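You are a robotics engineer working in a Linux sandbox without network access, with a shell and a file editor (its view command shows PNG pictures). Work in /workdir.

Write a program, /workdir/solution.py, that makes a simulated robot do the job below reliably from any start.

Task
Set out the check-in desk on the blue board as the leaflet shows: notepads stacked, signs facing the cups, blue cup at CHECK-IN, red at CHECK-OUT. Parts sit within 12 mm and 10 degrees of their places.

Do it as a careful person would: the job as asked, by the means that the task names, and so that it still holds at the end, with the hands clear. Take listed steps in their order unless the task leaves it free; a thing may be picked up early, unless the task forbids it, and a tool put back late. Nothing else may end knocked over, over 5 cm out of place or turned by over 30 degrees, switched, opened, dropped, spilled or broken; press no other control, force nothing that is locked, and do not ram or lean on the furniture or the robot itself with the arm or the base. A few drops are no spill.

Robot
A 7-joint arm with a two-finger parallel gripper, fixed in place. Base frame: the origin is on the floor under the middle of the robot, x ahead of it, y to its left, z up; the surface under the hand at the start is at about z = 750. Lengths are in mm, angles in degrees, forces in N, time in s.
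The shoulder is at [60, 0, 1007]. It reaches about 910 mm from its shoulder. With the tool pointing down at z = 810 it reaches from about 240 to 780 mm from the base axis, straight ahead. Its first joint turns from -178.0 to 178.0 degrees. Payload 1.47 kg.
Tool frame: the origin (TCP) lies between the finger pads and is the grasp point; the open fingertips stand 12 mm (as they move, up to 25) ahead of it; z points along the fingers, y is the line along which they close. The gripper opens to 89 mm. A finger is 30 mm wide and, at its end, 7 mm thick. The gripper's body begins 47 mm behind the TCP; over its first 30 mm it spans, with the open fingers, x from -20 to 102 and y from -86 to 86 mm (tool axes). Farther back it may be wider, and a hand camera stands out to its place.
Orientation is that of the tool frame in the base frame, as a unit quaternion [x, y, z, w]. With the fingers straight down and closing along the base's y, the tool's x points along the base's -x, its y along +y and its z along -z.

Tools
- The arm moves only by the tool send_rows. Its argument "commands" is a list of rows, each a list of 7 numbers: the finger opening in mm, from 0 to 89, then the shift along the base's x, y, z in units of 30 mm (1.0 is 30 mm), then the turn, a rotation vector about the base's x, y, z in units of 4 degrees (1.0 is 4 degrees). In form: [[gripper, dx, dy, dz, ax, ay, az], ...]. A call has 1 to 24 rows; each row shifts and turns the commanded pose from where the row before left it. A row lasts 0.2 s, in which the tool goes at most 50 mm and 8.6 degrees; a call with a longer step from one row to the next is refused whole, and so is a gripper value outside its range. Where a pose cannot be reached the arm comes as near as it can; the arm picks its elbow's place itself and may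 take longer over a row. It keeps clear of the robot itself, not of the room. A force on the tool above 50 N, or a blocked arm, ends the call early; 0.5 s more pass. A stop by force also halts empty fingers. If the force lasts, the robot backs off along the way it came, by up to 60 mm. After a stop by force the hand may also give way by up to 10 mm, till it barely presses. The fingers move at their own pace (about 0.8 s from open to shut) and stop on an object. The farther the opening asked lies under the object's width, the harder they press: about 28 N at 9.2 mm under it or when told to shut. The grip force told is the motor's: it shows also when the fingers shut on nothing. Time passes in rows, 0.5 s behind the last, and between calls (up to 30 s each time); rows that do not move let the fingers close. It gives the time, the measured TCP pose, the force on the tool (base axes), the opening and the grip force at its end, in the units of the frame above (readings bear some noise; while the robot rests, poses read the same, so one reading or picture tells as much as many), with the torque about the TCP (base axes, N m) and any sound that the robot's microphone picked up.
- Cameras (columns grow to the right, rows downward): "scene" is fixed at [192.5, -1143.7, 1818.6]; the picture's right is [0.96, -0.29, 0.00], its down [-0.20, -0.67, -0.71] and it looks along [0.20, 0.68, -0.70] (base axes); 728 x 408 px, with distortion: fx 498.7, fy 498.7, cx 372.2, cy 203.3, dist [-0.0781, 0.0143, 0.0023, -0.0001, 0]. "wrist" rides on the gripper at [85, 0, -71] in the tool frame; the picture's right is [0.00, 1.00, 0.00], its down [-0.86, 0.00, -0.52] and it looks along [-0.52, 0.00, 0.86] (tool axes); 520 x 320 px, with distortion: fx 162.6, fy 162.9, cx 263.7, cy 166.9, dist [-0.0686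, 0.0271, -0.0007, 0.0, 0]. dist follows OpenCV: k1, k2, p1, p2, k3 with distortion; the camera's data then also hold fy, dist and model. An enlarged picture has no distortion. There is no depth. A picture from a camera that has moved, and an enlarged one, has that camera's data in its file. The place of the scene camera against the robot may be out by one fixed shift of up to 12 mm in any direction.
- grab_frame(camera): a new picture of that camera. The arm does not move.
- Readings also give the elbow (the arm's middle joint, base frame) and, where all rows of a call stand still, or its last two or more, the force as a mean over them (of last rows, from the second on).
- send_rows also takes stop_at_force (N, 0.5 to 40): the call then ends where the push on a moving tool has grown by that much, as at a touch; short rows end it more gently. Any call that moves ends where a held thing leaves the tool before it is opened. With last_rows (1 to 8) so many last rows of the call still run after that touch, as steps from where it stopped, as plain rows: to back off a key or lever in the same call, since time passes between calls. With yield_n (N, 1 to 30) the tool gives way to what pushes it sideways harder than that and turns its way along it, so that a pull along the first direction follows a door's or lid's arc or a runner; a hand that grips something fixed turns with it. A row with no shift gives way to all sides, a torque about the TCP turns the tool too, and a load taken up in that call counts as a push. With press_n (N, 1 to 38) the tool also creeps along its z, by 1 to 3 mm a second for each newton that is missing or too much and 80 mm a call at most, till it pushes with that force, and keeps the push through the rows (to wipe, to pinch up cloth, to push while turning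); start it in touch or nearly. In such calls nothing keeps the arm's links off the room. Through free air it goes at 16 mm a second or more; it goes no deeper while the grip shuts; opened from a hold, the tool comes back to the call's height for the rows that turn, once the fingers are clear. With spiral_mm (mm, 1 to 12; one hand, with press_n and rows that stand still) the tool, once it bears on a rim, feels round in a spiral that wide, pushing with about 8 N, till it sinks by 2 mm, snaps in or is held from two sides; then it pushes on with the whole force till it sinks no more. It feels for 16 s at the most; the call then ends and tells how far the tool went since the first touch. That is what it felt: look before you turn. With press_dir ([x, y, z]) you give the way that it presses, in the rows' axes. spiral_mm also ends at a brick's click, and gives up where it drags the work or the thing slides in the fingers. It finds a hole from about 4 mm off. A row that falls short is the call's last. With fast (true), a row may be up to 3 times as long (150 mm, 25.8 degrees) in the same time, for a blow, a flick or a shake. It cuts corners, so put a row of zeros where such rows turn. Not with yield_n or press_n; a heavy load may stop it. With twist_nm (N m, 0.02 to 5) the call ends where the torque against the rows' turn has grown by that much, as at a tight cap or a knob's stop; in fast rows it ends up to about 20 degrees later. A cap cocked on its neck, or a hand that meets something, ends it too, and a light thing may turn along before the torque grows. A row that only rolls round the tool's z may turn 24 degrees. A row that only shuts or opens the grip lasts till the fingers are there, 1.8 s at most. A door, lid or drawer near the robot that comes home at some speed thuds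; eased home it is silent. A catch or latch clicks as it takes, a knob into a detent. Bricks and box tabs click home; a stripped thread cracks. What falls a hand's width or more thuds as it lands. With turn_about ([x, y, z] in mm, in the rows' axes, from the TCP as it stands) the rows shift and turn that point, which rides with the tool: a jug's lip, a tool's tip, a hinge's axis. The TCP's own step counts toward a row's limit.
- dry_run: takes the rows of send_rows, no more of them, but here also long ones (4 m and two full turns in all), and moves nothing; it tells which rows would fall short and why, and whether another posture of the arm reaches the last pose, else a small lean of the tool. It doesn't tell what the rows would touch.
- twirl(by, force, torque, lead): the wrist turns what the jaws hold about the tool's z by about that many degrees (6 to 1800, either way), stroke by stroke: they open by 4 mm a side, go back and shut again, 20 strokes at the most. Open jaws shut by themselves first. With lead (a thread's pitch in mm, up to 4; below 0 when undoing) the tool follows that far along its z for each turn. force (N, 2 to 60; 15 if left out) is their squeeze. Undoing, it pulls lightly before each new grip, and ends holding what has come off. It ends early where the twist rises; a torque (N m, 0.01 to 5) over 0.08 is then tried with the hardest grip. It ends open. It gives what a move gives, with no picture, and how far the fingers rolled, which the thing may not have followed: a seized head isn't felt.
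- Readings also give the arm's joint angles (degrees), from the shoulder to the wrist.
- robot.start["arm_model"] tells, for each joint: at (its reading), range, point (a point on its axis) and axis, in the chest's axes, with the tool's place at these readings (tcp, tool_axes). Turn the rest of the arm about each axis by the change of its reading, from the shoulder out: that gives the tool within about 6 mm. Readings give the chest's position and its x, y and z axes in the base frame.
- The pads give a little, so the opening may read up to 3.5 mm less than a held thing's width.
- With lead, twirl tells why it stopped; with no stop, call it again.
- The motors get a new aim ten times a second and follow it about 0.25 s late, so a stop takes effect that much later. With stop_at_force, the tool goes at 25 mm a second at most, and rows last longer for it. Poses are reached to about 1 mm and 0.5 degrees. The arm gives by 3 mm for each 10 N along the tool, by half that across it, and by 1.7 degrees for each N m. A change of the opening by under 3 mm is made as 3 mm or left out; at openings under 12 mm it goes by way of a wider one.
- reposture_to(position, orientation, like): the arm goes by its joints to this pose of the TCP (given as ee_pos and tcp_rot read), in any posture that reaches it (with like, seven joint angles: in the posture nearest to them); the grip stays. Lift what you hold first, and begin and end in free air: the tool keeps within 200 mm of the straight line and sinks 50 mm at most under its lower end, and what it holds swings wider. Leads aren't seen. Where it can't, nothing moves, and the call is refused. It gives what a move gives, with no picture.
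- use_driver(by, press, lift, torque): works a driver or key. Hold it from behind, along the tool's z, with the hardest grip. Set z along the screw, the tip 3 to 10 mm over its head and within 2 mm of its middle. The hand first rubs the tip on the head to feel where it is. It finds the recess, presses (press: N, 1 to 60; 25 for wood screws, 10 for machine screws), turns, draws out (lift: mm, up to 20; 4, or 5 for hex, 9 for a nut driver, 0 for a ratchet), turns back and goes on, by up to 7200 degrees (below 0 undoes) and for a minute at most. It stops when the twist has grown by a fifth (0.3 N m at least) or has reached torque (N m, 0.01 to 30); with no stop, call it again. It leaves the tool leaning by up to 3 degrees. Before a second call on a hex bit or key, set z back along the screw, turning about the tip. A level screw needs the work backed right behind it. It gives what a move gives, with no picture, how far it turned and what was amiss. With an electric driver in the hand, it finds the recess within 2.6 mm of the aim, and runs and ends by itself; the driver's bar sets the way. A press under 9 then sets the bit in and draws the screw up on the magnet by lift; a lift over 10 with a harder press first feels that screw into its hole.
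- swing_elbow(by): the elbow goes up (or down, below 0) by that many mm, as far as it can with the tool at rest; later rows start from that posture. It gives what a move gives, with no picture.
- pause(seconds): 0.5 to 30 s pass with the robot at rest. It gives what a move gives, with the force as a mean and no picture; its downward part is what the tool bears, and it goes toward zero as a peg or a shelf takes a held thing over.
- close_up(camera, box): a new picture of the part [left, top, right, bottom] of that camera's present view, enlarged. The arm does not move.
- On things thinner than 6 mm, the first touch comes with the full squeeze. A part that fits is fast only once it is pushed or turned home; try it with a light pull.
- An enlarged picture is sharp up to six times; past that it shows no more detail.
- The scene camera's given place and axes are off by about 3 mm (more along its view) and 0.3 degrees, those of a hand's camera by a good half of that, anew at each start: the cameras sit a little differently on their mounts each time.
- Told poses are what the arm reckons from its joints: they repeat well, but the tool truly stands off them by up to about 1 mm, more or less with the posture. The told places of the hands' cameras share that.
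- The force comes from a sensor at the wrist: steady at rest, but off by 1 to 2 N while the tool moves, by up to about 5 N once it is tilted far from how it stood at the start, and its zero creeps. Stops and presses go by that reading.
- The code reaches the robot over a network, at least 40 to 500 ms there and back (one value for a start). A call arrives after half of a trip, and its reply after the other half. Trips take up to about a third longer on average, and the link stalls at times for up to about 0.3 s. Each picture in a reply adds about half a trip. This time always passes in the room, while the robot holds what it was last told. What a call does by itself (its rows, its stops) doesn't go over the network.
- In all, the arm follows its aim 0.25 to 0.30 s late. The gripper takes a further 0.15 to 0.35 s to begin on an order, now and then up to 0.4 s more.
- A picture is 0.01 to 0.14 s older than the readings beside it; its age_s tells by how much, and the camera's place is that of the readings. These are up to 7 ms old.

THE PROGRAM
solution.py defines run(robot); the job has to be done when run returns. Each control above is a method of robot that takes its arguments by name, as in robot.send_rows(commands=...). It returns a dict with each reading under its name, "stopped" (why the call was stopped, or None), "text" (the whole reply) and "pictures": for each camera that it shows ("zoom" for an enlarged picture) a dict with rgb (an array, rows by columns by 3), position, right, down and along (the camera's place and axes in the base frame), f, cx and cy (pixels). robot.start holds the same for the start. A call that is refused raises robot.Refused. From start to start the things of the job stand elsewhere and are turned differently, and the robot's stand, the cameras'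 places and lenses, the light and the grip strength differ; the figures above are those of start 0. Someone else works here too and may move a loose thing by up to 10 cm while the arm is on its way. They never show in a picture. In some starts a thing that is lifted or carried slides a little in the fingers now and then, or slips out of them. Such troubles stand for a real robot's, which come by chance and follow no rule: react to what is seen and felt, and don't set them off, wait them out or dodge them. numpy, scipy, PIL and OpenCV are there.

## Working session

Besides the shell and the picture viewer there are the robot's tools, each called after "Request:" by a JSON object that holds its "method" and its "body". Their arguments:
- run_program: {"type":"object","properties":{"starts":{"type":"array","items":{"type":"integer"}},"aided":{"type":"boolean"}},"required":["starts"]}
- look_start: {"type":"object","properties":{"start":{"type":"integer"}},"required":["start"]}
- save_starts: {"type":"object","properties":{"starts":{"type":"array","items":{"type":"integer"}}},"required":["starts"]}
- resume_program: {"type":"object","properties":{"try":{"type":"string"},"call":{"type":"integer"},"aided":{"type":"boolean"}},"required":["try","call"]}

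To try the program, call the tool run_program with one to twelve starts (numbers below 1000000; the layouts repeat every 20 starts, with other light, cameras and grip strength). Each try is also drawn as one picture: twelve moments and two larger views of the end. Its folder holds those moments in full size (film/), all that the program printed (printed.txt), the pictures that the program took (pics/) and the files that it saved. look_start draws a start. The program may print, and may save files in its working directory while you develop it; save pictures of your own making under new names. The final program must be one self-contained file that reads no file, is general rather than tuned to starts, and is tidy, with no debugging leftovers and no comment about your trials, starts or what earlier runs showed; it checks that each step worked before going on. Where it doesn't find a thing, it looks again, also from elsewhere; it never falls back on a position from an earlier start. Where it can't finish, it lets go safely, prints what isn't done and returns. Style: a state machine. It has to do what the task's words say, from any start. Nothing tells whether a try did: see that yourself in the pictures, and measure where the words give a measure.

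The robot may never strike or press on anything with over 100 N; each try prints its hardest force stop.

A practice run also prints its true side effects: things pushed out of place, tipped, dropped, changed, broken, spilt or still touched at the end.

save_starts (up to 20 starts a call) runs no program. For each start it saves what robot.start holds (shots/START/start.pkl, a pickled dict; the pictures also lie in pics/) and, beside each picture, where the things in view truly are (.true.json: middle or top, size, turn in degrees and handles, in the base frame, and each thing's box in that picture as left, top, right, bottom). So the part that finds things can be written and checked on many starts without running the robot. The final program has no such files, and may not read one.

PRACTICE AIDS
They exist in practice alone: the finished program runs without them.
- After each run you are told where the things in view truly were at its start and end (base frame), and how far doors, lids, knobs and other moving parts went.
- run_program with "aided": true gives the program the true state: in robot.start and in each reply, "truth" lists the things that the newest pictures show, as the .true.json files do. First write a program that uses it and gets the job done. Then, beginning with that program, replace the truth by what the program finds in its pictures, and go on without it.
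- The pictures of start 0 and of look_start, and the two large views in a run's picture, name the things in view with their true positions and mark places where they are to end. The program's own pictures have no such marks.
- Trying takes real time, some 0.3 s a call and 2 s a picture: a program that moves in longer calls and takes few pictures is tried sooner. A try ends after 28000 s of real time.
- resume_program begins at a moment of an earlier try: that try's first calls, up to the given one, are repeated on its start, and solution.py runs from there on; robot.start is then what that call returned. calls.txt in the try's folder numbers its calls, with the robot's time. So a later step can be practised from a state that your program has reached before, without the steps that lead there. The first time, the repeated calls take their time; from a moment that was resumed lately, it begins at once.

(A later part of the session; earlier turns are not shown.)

```bash
cd /workdir && cat src/d_view.py src/e_find.py
```

```text
# --------------------------------------------------------------------------
# Pictures
# --------------------------------------------------------------------------


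def small_move(change):
    """The frame for a shift (mm) and a rotation vector (degrees)."""
    T = shift(*change[:3])
    T[:3, :3] = Rotation.from_rotvec(change[3:], degrees=True).as_matrix()
    return T


def ramp(value, zero, one):
    return np.clip((value - zero) / (one - zero), 0, 1)


COLOURS = ("red", "yellow", "green", "blue", "board", "black", "dark", "grey", "dull", "white", "red ink", "dark ink")


def colour_maps(rgb):
    """How far each pixel has each of the COLOURS; the desk's top has the value 1 in the picture."""
    r, g, b = np.moveaxis(rgb, -1, 0)
    most, value = rgb.max(-1) + 0.08, rgb.mean(-1)
    blue = ramp((b - np.maximum(r, g)) / most, 0.22, 0.34)
    paper = cv2.morphologyEx(rgb, cv2.MORPH_CLOSE, np.ones((7, 7), np.uint8))
    neutral, plain = (ramp((image.max(-1) - image.min(-1)) / (image.max(-1) + 0.08), 0.26, 0.16) for image in (rgb, paper))
    depth = 1 - rgb / (paper + 1e-3)
    written = ramp(depth[..., 1], 0.05, 0.16) * ramp(paper[..., 1], 0.25, 0.4) * plain * ramp(g - b, 0.1, 0.05)
    ink = ramp(cv2.GaussianBlur(written, (0, 0), 3), 0.03, 0.2)
    depth = cv2.GaussianBlur(depth * written[..., None], (0, 0), 3)
    redness = ramp(depth[..., 0] / (depth[..., 1] + 1e-4), 0.88, 0.72)
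    return np.dstack([
        ramp((r - np.maximum(g, b)) / most, 0.26, 0.42),
        ramp((np.minimum(r, g) - b) / most, 0.38, 0.55),
        ramp((g - np.maximum(r, b)) / most, 0.07, 0.18),
        blue,
        ramp((b - r) / most, 0.12, 0.22) * ramp((b - g) / most, 0.02, 0.08) * (1 - blue),
        ramp(most, 0.5, 0.36),
        ramp(value, 0.5, 0.33),
        neutral * ramp(value, 0.75, 0.55) * ramp(value, 0.08, 0.24),
        neutral * ramp(value, 0.75, 0.55),
        neutral * ramp(value, 0.2, 0.4) * (1 - 0.5 * ink),
        ink * redness,
        ink * (1 - redness)])


@dataclass
class Camera:
    """What has been learnt about a camera: how it truly sits, and the colour that it gives to white."""
    correction: np.ndarray
    white: np.ndarray


class View:
    """A picture, with the parts of the robot that may be in the way."""

    def __init__(self, picture, camera, robot_parts):
        self.camera, self.robot_parts = camera, robot_parts
        self.rgb = cv2.GaussianBlur(picture["rgb"].astype(np.float32), (0, 0), 0.7)
        self.size = np.array(self.rgb.shape[1::-1])
        self.told = shift(*picture["position"])
        self.told[:3, :3] = Rotation.from_matrix(np.array([picture[k] for k in ("right", "down", "along")]).T).as_matrix()
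        self.focal = np.array([picture["f"], picture.get("fy", picture["f"])])
        self.centre = np.array([picture["cx"], picture["cy"]]) - 0.5
        self.distortion = picture.get("dist", np.zeros(5))

    @property
    def frame(self):
        return self.told @ self.camera.correction

    @cached_property
    def colours(self):
        return (255 * colour_maps(self.rgb / self.camera.white)).astype(np.uint8)

    @cached_property
    def contrast(self):
        return np.log(self.rgb / self.camera.white + 0.25)

    @cached_property
    def unhidden(self):
        mask = np.pad(np.ones(self.size[::-1] - 6, np.uint8), 3)
        for corners in self.robot_parts:
            if ((corners - self.told[:3, 3]) @ self.told[:3, 2] > 0).any():
                cv2.fillConvexPoly(mask, cv2.convexHull(np.clip(self.project(corners), -9000, 9000).astype(np.int32)), 0)
        return mask > 0

    def project(self, points, frame=None):
        frame = self.frame if frame is None else frame
        local = (points - frame[:3, 3]) @ frame[:3, :3]
        depth = np.maximum(local[..., 2], 0.05 * np.abs(local[..., :2]).max(-1) + 1)
        x, y = local[..., 0] / depth, local[..., 1] / depth
        k1, k2, p1, p2, _ = self.distortion
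        r2 = x * x + y * y
        gain = 1 + (k1 + k2 * np.minimum(r2, 6)) * np.minimum(r2, 6) + 2 * (p1 * y + p2 * x)
        return np.stack([x * gain + p2 * r2, y * gain + p1 * r2], -1) * self.focal + self.centre

    def index(self, points):
        """The rows and columns at which the points show."""
        pixels = np.clip(self.project(points) + 0.5, 0, self.size - 1).astype(int)
        return pixels[..., 1], pixels[..., 0]

    def shows(self, points, pieces=()):
        """Which points lie in the picture, hidden neither by the robot nor by the pieces, given with their frames."""
        shown = self.unhidden[self.index(points)]
        for piece, T in pieces:
            back = inverse(T)
            shown[shown] = ~piece.hides(apply(back, self.frame[:3, 3]), apply(back, points[shown]))
        return shown


class Traces:
    """What one view shows across each sample of a part's lines."""
    HALF = 40

    def __init__(self, view, points, directions, sorts, lengths, reach):
        self.view, self.points, self.length = view, points, lengths.sum()
        self.pixels = view.project(points)
        along = view.project(points + directions) - self.pixels
        stretch = np.linalg.norm(along, axis=1) + 1e-6
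        along /= stretch[:, None]
        self.across = along[:, ::-1] * [1, -1]
        self.scale = view.focal[0] / np.linalg.norm(points - view.frame[:3, 3], axis=1)
        self.weight = lengths * np.minimum(stretch / self.scale, 1) * np.minimum(self.scale, 1)
        self.pitch = np.clip((reach * self.scale + 4) / self.HALF, 0.35, 2.0)
        offsets = np.arange(-self.HALF, self.HALF + 1) * self.pitch[:, None]
        grid = self.pixels[:, None] + offsets[..., None] * self.across[:, None]
        gap = np.where(sorts == STEP, np.maximum(1, 0.5 * self.scale), 1.3 + 2.2 * self.scale)[:, None, None]
        left, right, back, ahead, middle = (
            cv2.remap(view.contrast, (grid + gap * side[:, None]).astype(np.float32), None, cv2.INTER_LINEAR, borderMode=cv2.BORDER_REPLICATE)
            for side in (-self.across, self.across, -along, along, 0 * along))
        change, drift = (np.linalg.norm(d + 1.5 * (d - d.mean(-1, keepdims=True)), axis=-1) for d in (right - left, ahead - back))
        ridge = np.minimum(*(sorts[:, None] * (middle - side).mean(-1) for side in (left, right)))
        response = np.where(sorts[:, None] == STEP, change - 0.7 * drift, 3 * ridge)
        before, peak, after = response[:, :-2], response[:, 1:-1], response[:, 2:]
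        is_peak = (peak > before) & (peak >= after) & (peak > 0.03)
        strength = is_peak * (1 - 0.1 / (np.maximum(peak, 0.03) + 0.07))
        place = offsets[:, 1:-1] + self.pitch[:, None] * (after - before) / np.where(is_peak, 2 * (2 * peak - before - after), np.inf)
        best = np.argsort(-strength, 1)[:, :6]
        self.strengths, self.places = (np.take_along_axis(a, best, 1) for a in (strength, place))

    def rates(self, moved_pixels):
        """How far each sample moves across its line for each of the trial moves."""
        return np.stack([((pixels - self.pixels) * self.across).sum(1) for pixels in moved_pixels], 1)


def hand_bodies(opening):
    """The fingers and the front of the palm as convex bodies in the tool frame, a little too large."""
    tip, half = fingertip(opening), opening / 2
    knuckle_y = np.interp(opening, [4, 25, 50, 89], [54, 63, 73, 86])
    knuckle_z = np.interp(opening, [4, 25, 50, 89], [-39, -42, -52, -70])
    pad = extrusion(17, (half - 2, tip + 2), (half + 9, tip + 2), (half + 17, tip - 9), (half + 17, tip - 44), (half - 2, tip - 44))
    link = extrusion(14, (half - 2, tip - 40), (half + 24, tip - 34), (knuckle_y + 4, knuckle_z + 4), (knuckle_y + 4, knuckle_z - 20), (0, -55))
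    palm = extrusion(27, (-54, -45), (54, -45), (54, -85), (-54, -85))
    return [body[:, [1, 0, 2]] * [1, side, 1] for body, side in ((pad, 1), (pad, -1), (link, 1), (link, -1), (palm, 1))]


def rod(a, b, radius):
    corners = radius * np.array([c for c in itertools.product((-1, 0, 1), repeat=3) if np.abs(c).sum() == 2]) * 0.8
    return np.vstack([a + corners, b + corners])


def arm_bodies(model, q):
    """The arm's links, the camera's bracket and the mast as convex bodies."""
    tool, points, axes = (a[0] for a in model.forward(np.array([q])))

    def knuckle(point, axis, half_width):
        return rod(point - half_width * axis, point + half_width * axis, 62)

    chain = [knuckle(model.shoulder - [0, 0, 267], axes[0], 0), knuckle(model.shoulder, axes[0], 0),
             knuckle(model.shoulder, axes[1], 75), knuckle(points[3], axes[3], 65),
             knuckle(points[4] - 290 * axes[4], axes[3], 50), knuckle(points[4], axes[5], 40),
             knuckle(apply(tool, WRIST_IN_TOOL), axes[6], 0), knuckle(apply(tool, (0, 0, -95)), axes[6], 0)]
    return ([np.vstack(pair) for pair in zip(chain, chain[1:])]
            + [rod(apply(tool, (20, 0, -130)), apply(tool, CAMERA_IN_TOOL), 28), rod(*MAST, 32)])


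def best_trial(traces, rates, trials, blur):
    """For each trial move, the share of the lines that it lays on something in the pictures."""
    total = np.zeros(len(trials))
    for trace, rate in zip(traces, rates):
        offsets = np.arange(-trace.HALF - 1, trace.HALF + 2) * trace.pitch[:, None]
        width = np.maximum(blur * trace.scale, 0.8)[:, None, None]
        table = (trace.strengths[:, None] * np.exp(-0.5 * ((offsets[..., None] - trace.places[:, None]) / width) ** 2)).max(2)
        table = (table * trace.weight[:, None]).astype(np.float32)
        index = ((rate / trace.pitch[:, None]).astype(np.float32) @ trials.T.astype(np.float32) + trace.HALF + 1.5)
        total += np.take_along_axis(table, np.clip(index, 0, 2 * trace.HALF + 2).astype(np.int32), 1).sum(0)
    return total / sum(trace.weight.sum() for trace in traces)


def settle(traces, rates, change, spread, blurs=(2.5, 1.8, 1.2, 1.0, 1.0), known=0.0):
    """Least squares on the nearest edges. Gives the move, and the share of the lines that the pictures show."""
    strengths, places, scale, weight = (np.concatenate([getattr(trace, key) for trace in traces])
                                        for key in ("strengths", "places", "scale", "weight"))
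    rates, rows = np.vstack(rates), np.arange(len(scale))
    for blur in blurs:
        width = np.maximum(blur * scale, 0.8)
        fits = strengths * np.exp(-0.5 * ((places - (rates @ change)[:, None]) / width[:, None]) ** 2)
        nearest = fits.argmax(1)
        trust = fits[rows, nearest] * weight / width ** 2 / 10
        change = np.linalg.solve((rates.T * trust) @ rates + np.diag(spread ** -2.0),
                                 (rates.T * trust) @ places[rows, nearest] - known / spread ** 2)
    return change, fits[rows, nearest] @ weight / weight.sum()


def trace_lines(view, T, lines, reach, in_front=()):
    points = apply(T, lines[:, :3])
    shown = view.shows(points, in_front)
    if shown.sum() < 4:
        return None
    return Traces(view, points[shown], lines[shown, 3:6] @ T[:3, :3].T, lines[shown, 12], lines[shown, 13], reach)


def pose_rates(trace, T):
    """Rates for shifts along and turns about the axes of the frame T."""
    return trace.rates([trace.view.project(apply(T @ small_move(0.1 * unit) @ inverse(T), trace.points)) for unit in np.eye(6)]) * 10


def trial_moves(reach, swing, n=6):
    steps = np.linspace(-1, 1, 2 * n + 1)
    return np.array(list(itertools.product(reach * steps, reach * steps, [0], [0], [0], swing * steps if swing else [0])))


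def tumble(traces, rates, reach, swing):
    """The best move in all six ways, found by drawing trials ever closer round the best so far."""
    random, best, spread = np.random.default_rng(0), np.zeros(6), np.repeat([reach, swing], 3) / 2
    for share in (1, 0.5, 0.25):
        trials = best + share * spread * np.vstack([np.zeros(6), random.normal(size=(500, 6))])
        best = trials[best_trial(traces, rates, trials, max(share * reach / 4, 1.5)).argmax()]
    return best


BOARD_LINES = np.vstack(
    [mark(ring(radius, 0, x, y), UP, BRIGHT_LINE, 9) for x, y, radius in (
        (115, 200, 45), (-140, 150, 32), (-140, -150, 32), (-140, 0, 25))]
    + [mark(oblong(x - a, x + a, y - b, y + b, 0), UP, BRIGHT_LINE, 9) for x, y, a, b in (
        (115, -200, 74, 30), (-50, 150, 38, 107), (-50, -150, 38, 107))]
    + [mark(oblong(-200, 200, -270, 270, -1.5), UP, STEP, 18)])
WORK_AREA = (170, -800), (920, 650)
SEATED, LEVEL, PROPPED, LOOSE = (0.3, 0.1), (3, 0.1), (1.5, 1.5), (10, 10)   # by how much a part's height and tilt are in doubt
MOUNT_PLAY = {"wrist": np.array([1.5, 1.5, 1.5, 0.15, 0.15, 0.15]), "scene": np.array([8, 8, 8, 0.35, 0.35, 0.35])}


def balance(views, camera):
    """Takes the paler spots in front of the robot for white; most of them are the desk's top."""
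    points = np.array(list(itertools.product(range(230, 800, 12), range(-450, 350, 12), [TABLE])))
    seen = np.vstack([view.rgb[view.index(points)][view.shows(points)] for view in views if view.camera is camera])
    paleness = seen.min(1)
    camera.white = np.median(seen[paleness > np.percentile(paleness, 50)], 0)


def align_board(views, board, reach, swing):
    traces = [trace for trace in (trace_lines(view, board, BOARD_LINES, reach + 5 * swing) for view in views) if trace]
    if not traces:
        return board, 0.0
    trials = trial_moves(reach, swing)
    scores = best_trial(traces, [pose_rates(trace, board) for trace in traces], trials, reach / 6)
    return board @ small_move(trials[scores.argmax()]), scores.max()


def calibrate(views, board, cameras):
    """Fits the board's pose and the cameras' mounts to the printed outlines."""
    apparent, _ = align_board([view for view in views if view.camera is cameras["scene"]], board, 24, 0)
    scene = next(view for view in views if view.camera is cameras["scene"])
    mounts = {"wrist": np.zeros(6), "scene": np.r_[(board - apparent)[:3, 3] @ scene.told[:3, :3], 0, 0, 0]}
    spread = np.r_[50, 50, 0.01, 0.01, 0.01, 20, MOUNT_PLAY["wrist"], MOUNT_PLAY["scene"]]
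    for blurs in ((5, 4, 3, 2), (2.5, 2, 1.5, 1), (1, 1, 1)):
        for name, camera in cameras.items():
            camera.correction = small_move(mounts[name])
        traces = [trace for trace in (trace_lines(view, board, BOARD_LINES, 2 * blurs[0]) for view in views) if trace]
        rates = []
        for trace in traces:
            view = trace.view
            mount = 10 * trace.rates([view.project(trace.points, view.frame @ small_move(0.1 * unit)) for unit in np.eye(6)])
            rates.append(np.hstack([pose_rates(trace, board)] + [mount * (view.camera is cameras[name]) for name in mounts]))
        change, share = settle(traces, rates, np.zeros(18), spread, blurs, np.r_[np.zeros(6), mounts["wrist"], mounts["scene"]])
        board = board @ small_move(change[:6])
        mounts = {"wrist": mounts["wrist"] + change[6:12], "scene": mounts["scene"] + change[12:]}
    for name, camera in cameras.items():
        camera.correction = small_move(mounts[name])
    DBG("  calibrated", board[:3, 3].round(1), round(yaw_of(board), 2), mounts["wrist"].round(2), mounts["scene"].round(2), round(share, 2))
    return board, share


@dataclass
class Sighting:
    frame: np.ndarray
    edges: float      # the share of the part's lines that the pictures show in that pose
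    colours: float    # the same for its colours
    coverage: float   # how much of the part is in sight, summed over the views

    @property
    def score(self):
        return self.edges * self.colours


def middle_of(look):
    corners = np.vstack([piece.corners for piece in look])
    return (corners.min(0) + corners.max(0)) / 2


def trace_part(view, look, T, reach, others):
    """The traces of a part's lines in a view, and the share of those lines that is in sight."""
    eye = apply(inverse(T), view.frame[:3, 3])
    lines = [piece.lines(eye) for piece in look]
    length = sum(rows[:, 13].sum() for rows in lines)
    if look is not LOOKS["pot"]:
        for piece in look:
            lines = [rows if piece is own else rows[~piece.hides(eye, rows[:, :3])] for own, rows in zip(look, lines)]
    trace = trace_lines(view, T, np.vstack(lines), reach, others)
    return trace, trace.length / length if trace else 0.0


def colour_share(views, look, T, others):
    """How well the spots on a part have their colours."""
    sums, counts = {}, {}
    for view, piece in itertools.product(views, look):
        sight = apply(inverse(T), view.frame[:3, 3]) - piece.spots
        facing = (sight * piece.normals).sum(1) / np.linalg.norm(sight, axis=1)
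        spots = apply(T, piece.spots)
        weight = np.clip(facing - 0.15, 0, None) * view.shows(spots, others + [(own, T) for own in look if own is not piece and look is not LOOKS["pot"]])
        found = view.colours[view.index(spots)] / 255
        for colour in set(piece.colours):
            some = piece.colours == colour
            sums[colour] = sums.get(colour, 0) + weight[some] @ found[some, COLOURS.index(colour)]
            counts[colour] = counts.get(colour, 0) + weight[some].sum()
    shares = {colour: (sums[colour] + 1.5) / (counts[colour] + 2) for colour in sums}
    weights = [np.sqrt(counts[colour]) + 1e-3 for colour in shares]
    return float(np.exp(np.average(np.log(list(shares.values())), weights=weights)))


def fit(views, look, T, reach, swing, others=(), play=SEATED):
    """The pose near T in which a part's lines lie best on the pictures. `play` lets its height and tilt change."""
    others = [(piece, frame) for piece, frame in others if np.linalg.norm((frame - T)[:3, 3]) < 250]
    size = max(np.linalg.norm(piece.corners - middle_of(look), axis=1).max() for piece in look)
    spread = np.array([30, 30, play[0], play[1], play[1], 20 if swing else 0.01])
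    for wide in (True, False):
        pivot = shift(*apply(T, middle_of(look)))
        traced = [trace_part(view, look, T, reach + size * np.radians(swing) * 0.7 if wide else 4, others) for view in views]
        traces = [trace for trace, _ in traced if trace]
        if not traces:
            return Sighting(T, 0.0, 0.0, 0.0)
        views, rates = [trace.view for trace in traces], [pose_rates(trace, pivot) for trace in traces]
        change = np.zeros(6)
        if wide and play is LOOSE:
            change = tumble(traces, rates, reach, swing)
        elif wide:
            trials = trial_moves(reach, swing)
            change = trials[best_trial(traces, rates, trials, reach / 6).argmax()]
        change, share = settle(traces, rates, change, spread, (2.5, 1.8, 1.2) if wide else (1.5, 1.2, 1.0, 1.0))
        T = pivot @ small_move(change) @ inverse(pivot) @ T
    return Sighting(T, share, colour_share(views, look, T, others), sum(share for _, share in traced))


class ColourVolume:
    """For a grid of points over the desk, the colours that the views show there on average."""
    CELL, LAYER, LAYERS = 5.0, 12.0, 12

    def __init__(self, views, low, high):
        self.low = np.array([*low, TABLE + 4.0])
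        axes = [np.arange(a, b, self.CELL) for a, b in zip(low, high)] + [self.low[2] + self.LAYER * np.arange(self.LAYERS)]
        points = np.stack(np.meshgrid(*axes, indexing="ij"), -1).astype(np.float32)
        total, count = np.zeros(points.shape[:3] + (len(COLOURS),), np.uint16), np.zeros(points.shape[:3], np.float32)
        for view in views:
            index = view.index(points)
            shown = view.unhidden[index]
            total[shown] += view.colours[index[0][shown], index[1][shown]]
            count += shown
        self.maps = np.ascontiguousarray((total / (255 * (count[..., None] + 0.2))).transpose(3, 2, 0, 1), np.float32)
        self.padded = np.pad(self.maps, ((0, 0), (0, 0), (32, 32), (32, 32)))

    def mean(self, colour, points):
        """For each place on the grid, the mean of a colour over the points laid round it."""
        _, _, rows, columns = self.maps.shape
        cells = (points[:, :2] / self.CELL).round().astype(int) + 32
        layers = np.clip(((points[:, 2] - self.low[2]) / self.LAYER).round(), 0, self.LAYERS - 1).astype(int)
        maps = self.padded[COLOURS.index(colour)]
        return sum(maps[k, i:i + rows, j:j + columns] for (i, j), k in zip(cells, layers)) / len(points)

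    def places(self, look, poses):
        """The frames, of the given poses shifted over the desk, in which the colours suit the part; the best first."""
        spots, normals, colours = (np.concatenate([getattr(piece, key) for piece in look]) for key in ("spots", "normals", "colours"))
        corners = np.vstack([piece.corners for piece in look])
        headings = ring(1, 0)[:-1:2]
        scores = np.zeros((len(poses), *self.maps.shape[2:]), np.float32)
        for score, T in zip(scores, poses):
            shown = (normals @ T[:3, :3].T)[:, 2] > -0.3
            groups = {colour: apply(T, spots[shown & (colours == colour)]) for colour in set(colours[shown])}
            if groups:
                main = min(groups, key=lambda colour: (colour in ("white", "dark"), -len(groups[colour])))
                weights = np.sqrt([len(points) for points in groups.values()])
                inside = np.average([np.log(self.mean(colour, points[::len(points) // 30 + 1]) + 0.05) for colour, points in groups.items()], 0, weights)
                outline = apply(T, corners)
                around = outline[(outline @ headings.T).argmax(0)] * [1, 1, 0] + 14 * headings + [0, 0, groups[main][:, 2].mean()]
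                score[:] = np.exp(inside) - 0.6 * self.mean(main, around) + 0.2 * ("white" in groups) * (1 - self.mean("white", around))
        shapes = np.array([apply(T, [(0, 0, 0), (0, 0, 50), (50, 0, 0)]) for T in poses])
        while scores.max() > 0.15:
            k, i, j = np.unravel_index(scores.argmax(), scores.shape)
            yield shift(*(self.low[:2] + self.CELL * np.array([i, j]))) @ poses[k]
            alike = np.linalg.norm(shapes - shapes[k], axis=2).max(1) < 24
            scores[alike, max(i - 4, 0):i + 5, max(j - 4, 0):j + 5] = 0


def find_board(views, cameras):
    """The board's frame, or None. Calibrates the cameras on the way."""
    for camera in cameras.values():
        balance(views, camera)
    volume = ColourVolume(views, *WORK_AREA)
    mask = cv2.morphologyEx((volume.maps[COLOURS.index("board"), 0] > 0.4).astype(np.uint8), cv2.MORPH_OPEN, np.ones((3, 3)))
    count, labels = cv2.connectedComponents(cv2.morphologyEx(mask, cv2.MORPH_CLOSE, np.ones((7, 7))))
    if count < 2:
        return None
    cells = np.argwhere(labels == np.bincount(labels[labels > 0]).argmax())
    middle, sides, angle = cv2.minAreaRect((volume.low[:2] + volume.CELL * cells).astype(np.float32))
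    guess = flat(*middle, TABLE + BOARD_THICKNESS, angle + 90 * (sides[0] > sides[1]))
    close = [view for view in views if view.camera is cameras["wrist"]]
    board, _ = max((align_board(close, guess @ turn("z", half), 18, 3) for half in (0, 180)), key=lambda found: found[1])
    board, share = calibrate(views, board, cameras)
    return board if share > 0.3 else None
```

```bash
cd /workdir && cat src/c_see.py src/f_desk.py
```

```text
# --------------------------------------------------------------------------
# How the parts look
# --------------------------------------------------------------------------

STEP, DARK_LINE, BRIGHT_LINE = 0, -1, 1
UP = (0, 0, 1)


def ring(radius, z, x=0.0, y=0.0):
    a = np.radians(np.arange(0, 361, 10))
    return np.stack([x + radius * np.cos(a), y + radius * np.sin(a), np.full_like(a, z)], 1)


def oblong(x0, x1, y0, y1, z):
    return np.array([(x0, y0, z), (x1, y0, z), (x1, y1, z), (x0, y1, z), (x0, y0, z)], float)


def lathe(*profile):
    return np.vstack([ring(radius, z)[:-1] for radius, z in profile])


def extrusion(half_width, *profile):
    return np.array([(x, y, z) for x, z in profile for y in (-half_width, half_width)], float)


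def strokes(starts, ends, normals, others, sort, spacing=5.0):
    """Samples along segments, as rows: point, direction, the normals on both sides, sort and length."""
    lengths = np.linalg.norm(ends - starts, axis=1)
    counts = np.ceil(lengths / spacing).astype(int)
    i = np.repeat(np.arange(len(starts)), counts)
    t = np.concatenate([(np.arange(n) + 0.5) / n for n in counts])[:, None]
    return np.column_stack([starts[i] + t * (ends - starts)[i], (ends - starts)[i] / lengths[i, None],
                            normals[i], others[i], np.full(len(i), sort), (lengths / counts)[i]])


def mark(points, normal, sort, spacing=5.0):
    """A line on a surface; without a normal it runs round the part's axis."""
    points = np.asarray(points, float)
    normals = (points[1:] + points[:-1]) * [1, 1, 0] if normal is None else np.tile(normal, (len(points) - 1, 1))
    normals = normals / np.linalg.norm(normals, axis=1, keepdims=True)
    return strokes(points[:-1], points[1:], normals, normals, sort, spacing)


class Piece:
    """A convex piece of a part: its edges, the marks on it and the colours of spots on its faces."""

    def __init__(self, corners, paint, marks=(), outline=1.0):
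        hull = ConvexHull(corners)
        self.corners = corners[hull.vertices]
        self.planes = np.unique(hull.equations.round(4), axis=0)
        normals = hull.equations[:, :3]
        face, k = np.nonzero(hull.neighbors > np.arange(len(normals))[:, None])
        other = hull.neighbors[face, k]
        starts, ends = (corners[hull.simplices[face, (k + i) % 3]] for i in (1, 2))
        bent = ((normals[face] * normals[other]).sum(1) < 0.9999) & (np.linalg.norm(ends - starts, axis=1) > 0.9)
        self.edges = strokes(starts[bent], ends[bent], normals[face[bent]], normals[other[bent]], STEP)
        self.edges[:, 13] *= outline
        self.marks = np.vstack([np.zeros((0, 14)), *marks])
        triangles = corners[hull.simplices]
        areas = np.linalg.norm(np.cross(triangles[:, 1] - triangles[:, 0], triangles[:, 2] - triangles[:, 0]), axis=1)
        random = np.random.default_rng(0)
        chosen = random.choice(len(areas), 700, p=areas / areas.sum())
        spots = (random.dirichlet([1, 1, 1], len(chosen))[..., None] * triangles[chosen]).sum(1)
        colours = np.array([paint(*spot, *normal) or "" for spot, normal in zip(spots, normals[chosen])])
        self.spots, self.normals, self.colours = (a[colours != ""] for a in (spots, normals[chosen], colours))

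    def lines(self, eye):
        """The samples of edges and marks that show from the eye."""
        def facing(rows, column):
            sight = eye - rows[:, :3]
            return (rows[:, column:column + 3] * sight).sum(1) / np.linalg.norm(sight, axis=1)

        outline = (facing(self.edges, 6) > 0) != (facing(self.edges, 9) > 0)
        return np.vstack([self.edges[outline], self.marks[facing(self.marks, 6) > 0.2]])

    def hides(self, eye, points):
        """Which points lie behind this piece as seen from the eye."""
        height = points @ self.planes[:, :3].T + self.planes[:, 3] + 0.2
        rate = (eye - points) @ self.planes[:, :3].T + 1e-9
        crossing = -height / rate
        return np.where(rate < 0, crossing, 0).max(1, initial=0.01) < np.where(rate > 0, crossing, 1).min(1)


GLYPHS = {
    "C": [[(.92, .9), (.55, 1), (.15, .82), (0, .45), (.15, .12), (.55, 0), (1, .15)]],
    "H": [[(0, 0), (0, 1)], [(1, 0), (1, 1)], [(.1, .52), (.9, .52)]],
    "E": [[(1, 1), (0, 1), (0, 0), (1, 0)], [(.1, .52), (.8, .52)]],
    "K": [[(0, 0), (0, 1)], [(.9, 1), (.2, .52), (1, 0)]],
    "-": [[(0, .42), (1, .42)]],
    "I": [[(0, 0), (0, 1)]],
    "N": [[(0, 0), (0, 1), (1, 0), (1, 1)]],
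    "O": [[(.5, 1), (.15, .85), (0, .5), (.15, .15), (.5, 0), (.85, .15), (1, .5), (.85, .85), (.5, 1)]],
    "U": [[(0, 1), (0, .3), (.2, .03), (.5, 0), (.85, .2), (1, .6), (1, 1)]],
    "T": [[(0, 1), (1, 1)], [(.5, 0), (.5, .9)]],
}


def sign_look(text, ink, spans, low, high):
    """A folded card; the letters stand between `low` and `high` on its face, each over its span."""
    face = shift(-SIGN_DEPTH / 2) @ turn("y", SIGN_LEAN)
    front = -face[:3, 0]
    letters = [mark(apply(face, [(0, -left - u * (right - left), low + v * (high - low)) for u, v in stroke]), front, DARK_LINE, 4)
               for letter, (left, right) in zip(text, spans) for stroke in GLYPHS[letter]]

    def paint(x, y, z, nx, ny, nz):
        beyond = max(abs(z / face[2, 2] - (low + high) / 2) - (high - low) / 2, abs(y) - 70)
        return "white" if nz < 0 or beyond > 9 else ink if beyond < -2 else None

    def plate(length):
        return extrusion(SIGN_WIDTH / 2, (0, 0), (0, length), (0.7, length), (0.7, 0))

    return [Piece(apply(face, plate(SIGN_FACE)), paint, letters, outline=0.4),
            Piece(apply(shift(SIGN_DEPTH / 2) @ turn("y", -90), plate(SIGN_DEPTH)), lambda x, *spot: "white" if x > 0 else None,
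                  outline=0.4)]


def cup_look(colour, foot, rim):
    """A cup, or one cup in another."""
    return [Piece(lathe((23.5, foot), (33.6, foot + 78)), lambda x, y, z, *normal: colour if foot < z < foot + 72 else None),
            Piece(lathe((35.8, foot + 78.5), (35.8, rim), (35, rim + 0.8)), lambda *spot: None,
                  [mark(ring(34.75, rim - 0.3), UP, BRIGHT_LINE), mark(ring(33.5, rim), UP, STEP)])]


def eraser_paint(x, y, z, nx, ny, nz):
    return "dark" if (nz > 0.9 and -50 < x < -30 and 4 < abs(y) < 20) or nz < -0.9 else "red" if z > 7 and x > -22 else None


def gel_paint(x, y, z, nx, ny, nz):
    return "white" if 19 < z < 45 else "green" if 0 < z < 11 or 53 < z < 81 else None


def holder_paint(x, y, z, nx, ny, nz):
    return "dull" if nz > 0.9 else "grey"


def notepad_paint(x, y, z, nx, ny, nz):
    return None if nz < 0.9 else "yellow" if y < 86 else "red" if y > 93 else None


LOOKS = {
    "pot": [Piece(lathe((39, 0), (45.5, 97), (45.5, 100)), lambda *spot: None, [mark(ring(43, 98.5), UP, DARK_LINE)], 0.5),
            Piece(lathe((38, 0), (38, 2)), lambda *spot: "black", outline=0.5)],
    "eraser": [Piece(extrusion(26, (-68, 3), (-69, 21), (-55, 33), (-25, 38), (28, 38), (69, 33), (69, 3)), eraser_paint,
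                     [mark([(-26, -22, 38), (-26, 22, 38)], UP, STEP), mark([(-28, 0, 37), (-55, 0, 31)], UP, BRIGHT_LINE)])],
    "notepad": [Piece(extrusion(PAD_WIDTH / 2, *itertools.product((-PAD_DEPTH / 2, PAD_DEPTH / 2), (0, PAD_THICKNESS))), notepad_paint,
                      [mark([(-PAD_DEPTH / 2, 90, PAD_THICKNESS), (PAD_DEPTH / 2, 90, PAD_THICKNESS)], UP, STEP)])],
    "CHECK-IN sign": sign_look("CHECK-IN", "dark ink", [(-70.5, -52), (-47.5, -32.5), (-26, -13), (-10.5, 8), (13, 27.5), (30, 40),
                                            (45.7, 45.7), (53.7, 69.3)], 17.8, 38.7),
    "CHECK-OUT sign": sign_look("CHECK-OUT", "red ink", [(-71.2, -56.7), (-52.2, -41), (-35.5, -24), (-22.5, -7), (-3, 8.5), (10.2, 19.2),
                                              (22.7, 38.7), (43, 55), (57.5, 72)], 19, 35.5),
    "holder": [Piece(lathe((27.5, 0), (30, 31)), holder_paint, [mark(ring(28.3, 31), UP, STEP)])],
    "blue cup": cup_look("blue", 0, 80),
    "red cup": cup_look("red", 0, 80),
    "nested blue cup": cup_look("blue", 0, 80 + NESTING),
    "nested red cup": cup_look("blue", -NESTING, 80),
    "gel": [Piece(lathe((19, 0), (20.5, 3), (20.5, 73), (18.5, 78), (13, 82)), gel_paint,
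                  [mark(ring(20.7, z), None, STEP) for z in (15, 49)]),
            Piece(lathe((12.3, 82), (12.3, 104)), lambda x, y, z, *normal: "white" if z < 104 else None,
                  [mark(ring(12, 104), UP, STEP)])],
}


# --------------------------------------------------------------------------
# What is where on the desk
# --------------------------------------------------------------------------

CONVINCING, SURE = 0.3, 0.45
LEVELS = {"notepad": (PAD_REST, 0, RAIL_HEIGHT, RAIL_HEIGHT + PAD_THICKNESS), "sign": (SIGN_REST, 0)}
BEARERS = {"notepad": ("notepad rest", "rack", "notepad"), "cup": ("holder", "cup")}
TILTS = {"round": [(0, pitch) for pitch in (0, 25, 50, 75, 95)],   # roll and pitch in which fallen parts are looked for
         "eraser": list(itertools.product(range(-90, 91, 30), (-20, 0, 20))),
         "sign": list(itertools.product((-12, 0, 12), range(-50, 51, 25))),
         "notepad": list(itertools.product((-12, 0, 12), repeat=2))}
SLIDES = {"sign": [(0, y) for y in (-50, -25, 25, 50)], "eraser": [(-20, 0), (20, 0)]}   # lengthwise, where edges tell little
GOES_ON = {"upper notepad": "lower notepad", "blue cup": "CHECK-IN holder", "red cup": "CHECK-OUT holder"}


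@dataclass(eq=False)
class Part:
    name: str
    kind: str
    place: np.ndarray          # the frame that the leaflet gives it
    origin: np.ndarray = None  # where it was first found
    frame: np.ndarray = None   # where it was last known to be
    located: bool = False      # whether that is believed to hold now
    searches: int = 0
    tries: int = 0
    failed: tuple = ()         # its frame and the tool's in each try that went wrong

    @property
    def fallen(self):
        return self.frame is not None and bool(tilt_of(self.frame) > 3)

    def failures(self):
        """The tool's frames in the tries that failed with the part where it is now."""
        return [tool for frame, tool in self.failed if self.offset(frame)[0] < 6]

    def offset(self, frame):
        """Its distance and its angle from a frame."""
        move, spin = difference(frame, self.frame)
        if self.kind in ROUND:
            return np.linalg.norm(move), tilt_of(inverse(frame) @ self.frame)
        return np.linalg.norm(move), np.linalg.norm(spin)


class Desk:
    def __init__(self, board):
        self.board = board
        self.parts = [Part(name, kind, board @ shift(*place)) for name, kind, place in LEAFLET]
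        self.fixtures = [("table", shift(0, 0, TABLE)), ("board", board), ("rack", board)]
        self.blue, self.red = self.part("blue cup"), self.part("red cup")
        self.nested = False

    def part(self, name):
        return next((part for part in self.parts if part.name == name), None)

    def moving_with(self, part):
        return [self.blue, self.red] if self.nested and part is self.blue else [part]

    def look(self, part):
        if part.kind == "cup" and self.nested:
            return LOOKS["nested " + part.name]
        return LOOKS[part.name if part.name in LOOKS else part.kind]

    def note(self, part, frame):
        part.frame, part.located = frame, True
        if part.kind == "cup" and self.nested:
            other, rise = (self.red, NESTING) if part is self.blue else (self.blue, -NESTING)
            other.frame, other.located = frame @ shift(0, 0, rise), True
        if part.origin is None:
            part.origin = frame
            if part.kind + " rest" in SOLIDS:
                self.fixtures.append((part.kind + " rest", frame))

    def doubt(self, part):
        for doubted in [self.blue, self.red] if part.kind == "cup" else [part]:
            doubted.located = False

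    def target(self, part):
        """Where to set the part down: a cup goes where its holder truly stands."""
        if part.kind == "cup":
            return flat(*self.part(GOES_ON[part.name]).frame[:2, 3], part.place[2, 3], yaw_of(part.place))
        return part.place

    def spare_spots(self, part):
        """A few frames, far from other things, at which a part can be stood up."""
        spots = [other.origin[:3, 3] for other in self.parts if other.origin is not None and other.origin[2, 3] < TABLE + 3]
        spots += list(apply(self.board, list(itertools.product((-120, -50, 20), range(-200, 201, 100), [0]))))
        things = [o for o in self.obstacles(self.moving_with(part)) if o[0] not in GROUND]
        frames = [flat(*spot, yaw) for spot in spots for yaw in ([0] if part.kind in ROUND else range(0, 360, 45))]
        gaps = clearance(things, frames, hull_points(part.kind))
        return [frames[i] for i in np.argsort(-gaps)[:6 if part.kind in ROUND else 40] if gaps[i] > 20]

    def is_placed(self, part, distance=7.0, angle=5.0):
        if not part.located or (part is self.red and self.nested):
            return False
        return all(np.less(part.offset(part.place), (distance, angle)))

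    def is_covered(self, part):
        """Whether the part that belongs on this one lies on it."""
        return any(GOES_ON.get(other.name) == part.name and other.located and part.frame is not None
                   and np.linalg.norm((other.frame - part.frame)[:3, 3]) < 15 for other in self.parts)

    def obstacles(self, without=()):
        """The parts, the fixtures, and the room behind them all that is left to the leaflet."""
        back = max([320] + [apply(inverse(self.board), part.origin[:3, 3])[0] + 45 for part in self.parts
                            if part.kind in ROUND and part.origin is not None])
        return (self.fixtures + [("screen", self.board @ shift(back, 0, -BOARD_THICKNESS) @ turn("y", 27))]
                + [(part.kind, part.frame) for part in self.parts if part.frame is not None and part not in without])

    def around(self, part, frame):
        """The obstacles to the hand while it has the part in this frame; not what bears the part or lies in it."""
        hull = apply(frame, hull_points(part.kind)[:, :3])
        return [o for o in self.obstacles([part]) if o[0] not in BEARERS.get(part.kind, ()) or distance([o], hull).min() > 8]

    def in_front_of(self, part):
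        """The pieces of other parts that may hide this one."""
        return [(piece, other.frame) for other in self.parts for piece in self.look(other)
                if other.located and other is not part and other.kind != "pot"
                and not (self.nested and other.kind == part.kind == "cup")]

    def levels(self, kind, point):
        """The heights at which a part of this kind can stand over a point."""
        on_board = (np.abs(apply(inverse(self.board), point)[:2]) < (200, 270)).all()
        in_holder = kind == "cup" and any(part.kind == "holder" and part.located and np.linalg.norm(part.frame[:2, 3] - point[:2]) < 15
                                          for part in self.parts)
        pads = [part.frame[2, 3] + PAD_THICKNESS for part in self.parts if part.kind == "notepad" != kind and part.located
                and (np.abs(apply(inverse(part.frame), point)[:2]) < (PAD_DEPTH / 2, PAD_WIDTH / 2)).all()]
        ground = max(pads, default=TABLE + BOARD_THICKNESS * on_board + HOLDER_FLOOR * in_holder)
        return ground + np.array(LEVELS.get(kind, [0]))

    def is_vacant(self, part, frame):
        """Whether no other part stands where this one would. A cup may stand in a holder, a notepad lie on the other."""
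        core = apply(frame, middle_of(self.look(part)))
        for other in self.parts:
            if other is part or not other.located or {other.kind, part.kind} == {"cup", "holder"}:
                continue
            if other.kind == part.kind == "notepad":
                if (np.abs(frame - other.frame)[:3, 3] < (40, 40, 4)).all():
                    return False
            elif distance([(other.kind, other.frame)], core) < 3:
                return False
        return True

    def sight(self, part, views, frame, reach=12, play=None):
        tilted = tilt_of(frame) > 3
        swing = reach if play is LOOSE else 7 if tilted or part.kind not in ROUND else 0
        return fit(views, self.look(part), frame, reach, swing, self.in_front_of(part), play or (PROPPED if tilted else SEATED))

    def pin_down(self, part, views, guess):
        """The best sighting near a rough guess, standing level on what is there."""
        rough = self.sight(part, views, guess, play=LEVEL).frame
        levels = self.levels(part.kind, rough[:3, 3])
        best = self.sight(part, views, flat(*rough[:2, 3], levels[np.abs(levels - rough[2, 3]).argmin()], yaw_of(rough)), 8)
        if part.kind == "sign" and best.score > CONVINCING / 3:
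            along = [self.sight(part, views, best.frame @ shift(0, y)) for y in (-40, -20, 20, 40)]
            best = max([best] + along, key=lambda sighting: sighting.score)
        return best

    def guesses(self, part, volume, poses, count):
        places = itertools.islice(volume.places(self.look(part), poses), 300)
        return list(itertools.islice((T for T in places if self.is_vacant(part, T)), count))

    def search_standing(self, part, views, volume):
        """Sightings of a part that stands anywhere on the desk."""
        headings = [0] if part.kind in ROUND else range(0, 360, 10)
        poses = [flat(0, 0, TABLE + 2 + level, yaw) for level in LEVELS.get(part.kind, [0])[:2] for yaw in headings]
        return [self.pin_down(part, views, T) for T in self.guesses(part, volume, poses, 5)]

    def search_fallen(self, part, views):
        """Sightings of a part that lies in any way, and on anything, near where it was last."""
        look, poses = self.look(part), []
        corners = np.vstack([piece.corners for piece in look])
        for heading, (roll, pitch) in itertools.product(range(0, 360, 15), TILTS.get(part.kind, TILTS["round"])):
            T = turn("z", heading) @ turn("x", roll) @ turn("y", pitch) @ shift(*-middle_of(look))
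            if pitch or heading == 0 or part.kind not in ROUND:
                poses += [shift(0, 0, TABLE + level - apply(T, corners)[:, 2].min()) @ T for level in (3, 22, 41)]
        frames = self.guesses(part, ColourVolume(views, part.frame[:2, 3] - 220, part.frame[:2, 3] + 220), poses, 30)
        for reach, kept, slides in ((16, 8, []), (12, 3, SLIDES.get(part.kind, [])), (10, 3, []), (6, 1, [])):
            sightings = [self.sight(part, views, T, reach, LOOSE) for T in frames]
            sightings = sorted((s for s in sightings if self.is_vacant(part, s.frame)), key=lambda s: -s.score)[:kept]
            DBG("  fallen", part.name, [(round(s.edges, 2), round(s.colours, 2), round(tilt_of(s.frame))) for s in sightings])
            frames = [s.frame @ shift(*slide) for s in sightings for slide in [(0, 0)] + slides]
        level = [self.pin_down(part, views, flat(*s.frame[:3, 3], yaw_of(s.frame))) for s in sightings if tilt_of(s.frame) < 10]
        return level + [replace(s, edges=0.9 * s.edges) for s in sightings]

    def locate(self, part, searches, needed):
        """Tries one search after another till one is sure, and notes the best sighting if it scores as needed."""
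        found = []
        for search in searches:
            for nested in (True, False) if part is self.blue and not self.red.located else (self.nested and part.kind != "cup",):
                self.nested = nested
                found += [(s, nested) for s in search(part) if self.is_vacant(part, s.frame)]
            if any(s.score > SURE for s, _ in found):
                break
        best, self.nested = max(found, key=lambda pair: pair[0].score, default=(None, self.nested))
        DBG("  found?", part.name, len(searches), best and (best.frame[:3, 3].round(1), round(yaw_of(best.frame), 1), round(best.edges, 2), round(best.colours, 2), round(best.coverage, 1), round(tilt_of(best.frame)), self.nested))
        if best and best.score > needed:
            self.note(part, best.frame)

    def find(self, views):
        """Looks for the parts that are not located: where they were, then standing anywhere, then fallen."""
        volume = cache(lambda: ColourVolume(views, *WORK_AREA))
        searches = [lambda part: [] if part.frame is None else [self.sight(part, views, part.frame)],
                    lambda part: self.search_standing(part, views, volume()),
                    lambda part: [] if part.frame is None else self.search_fallen(part, views)]
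        if not (self.red.located and self.blue.located):
            self.doubt(self.blue)
        for count, needed in ((1, SURE), (3, CONVINCING)):
            for part in self.parts:
                if not part.located:
                    self.locate(part, searches[:count], needed)
```

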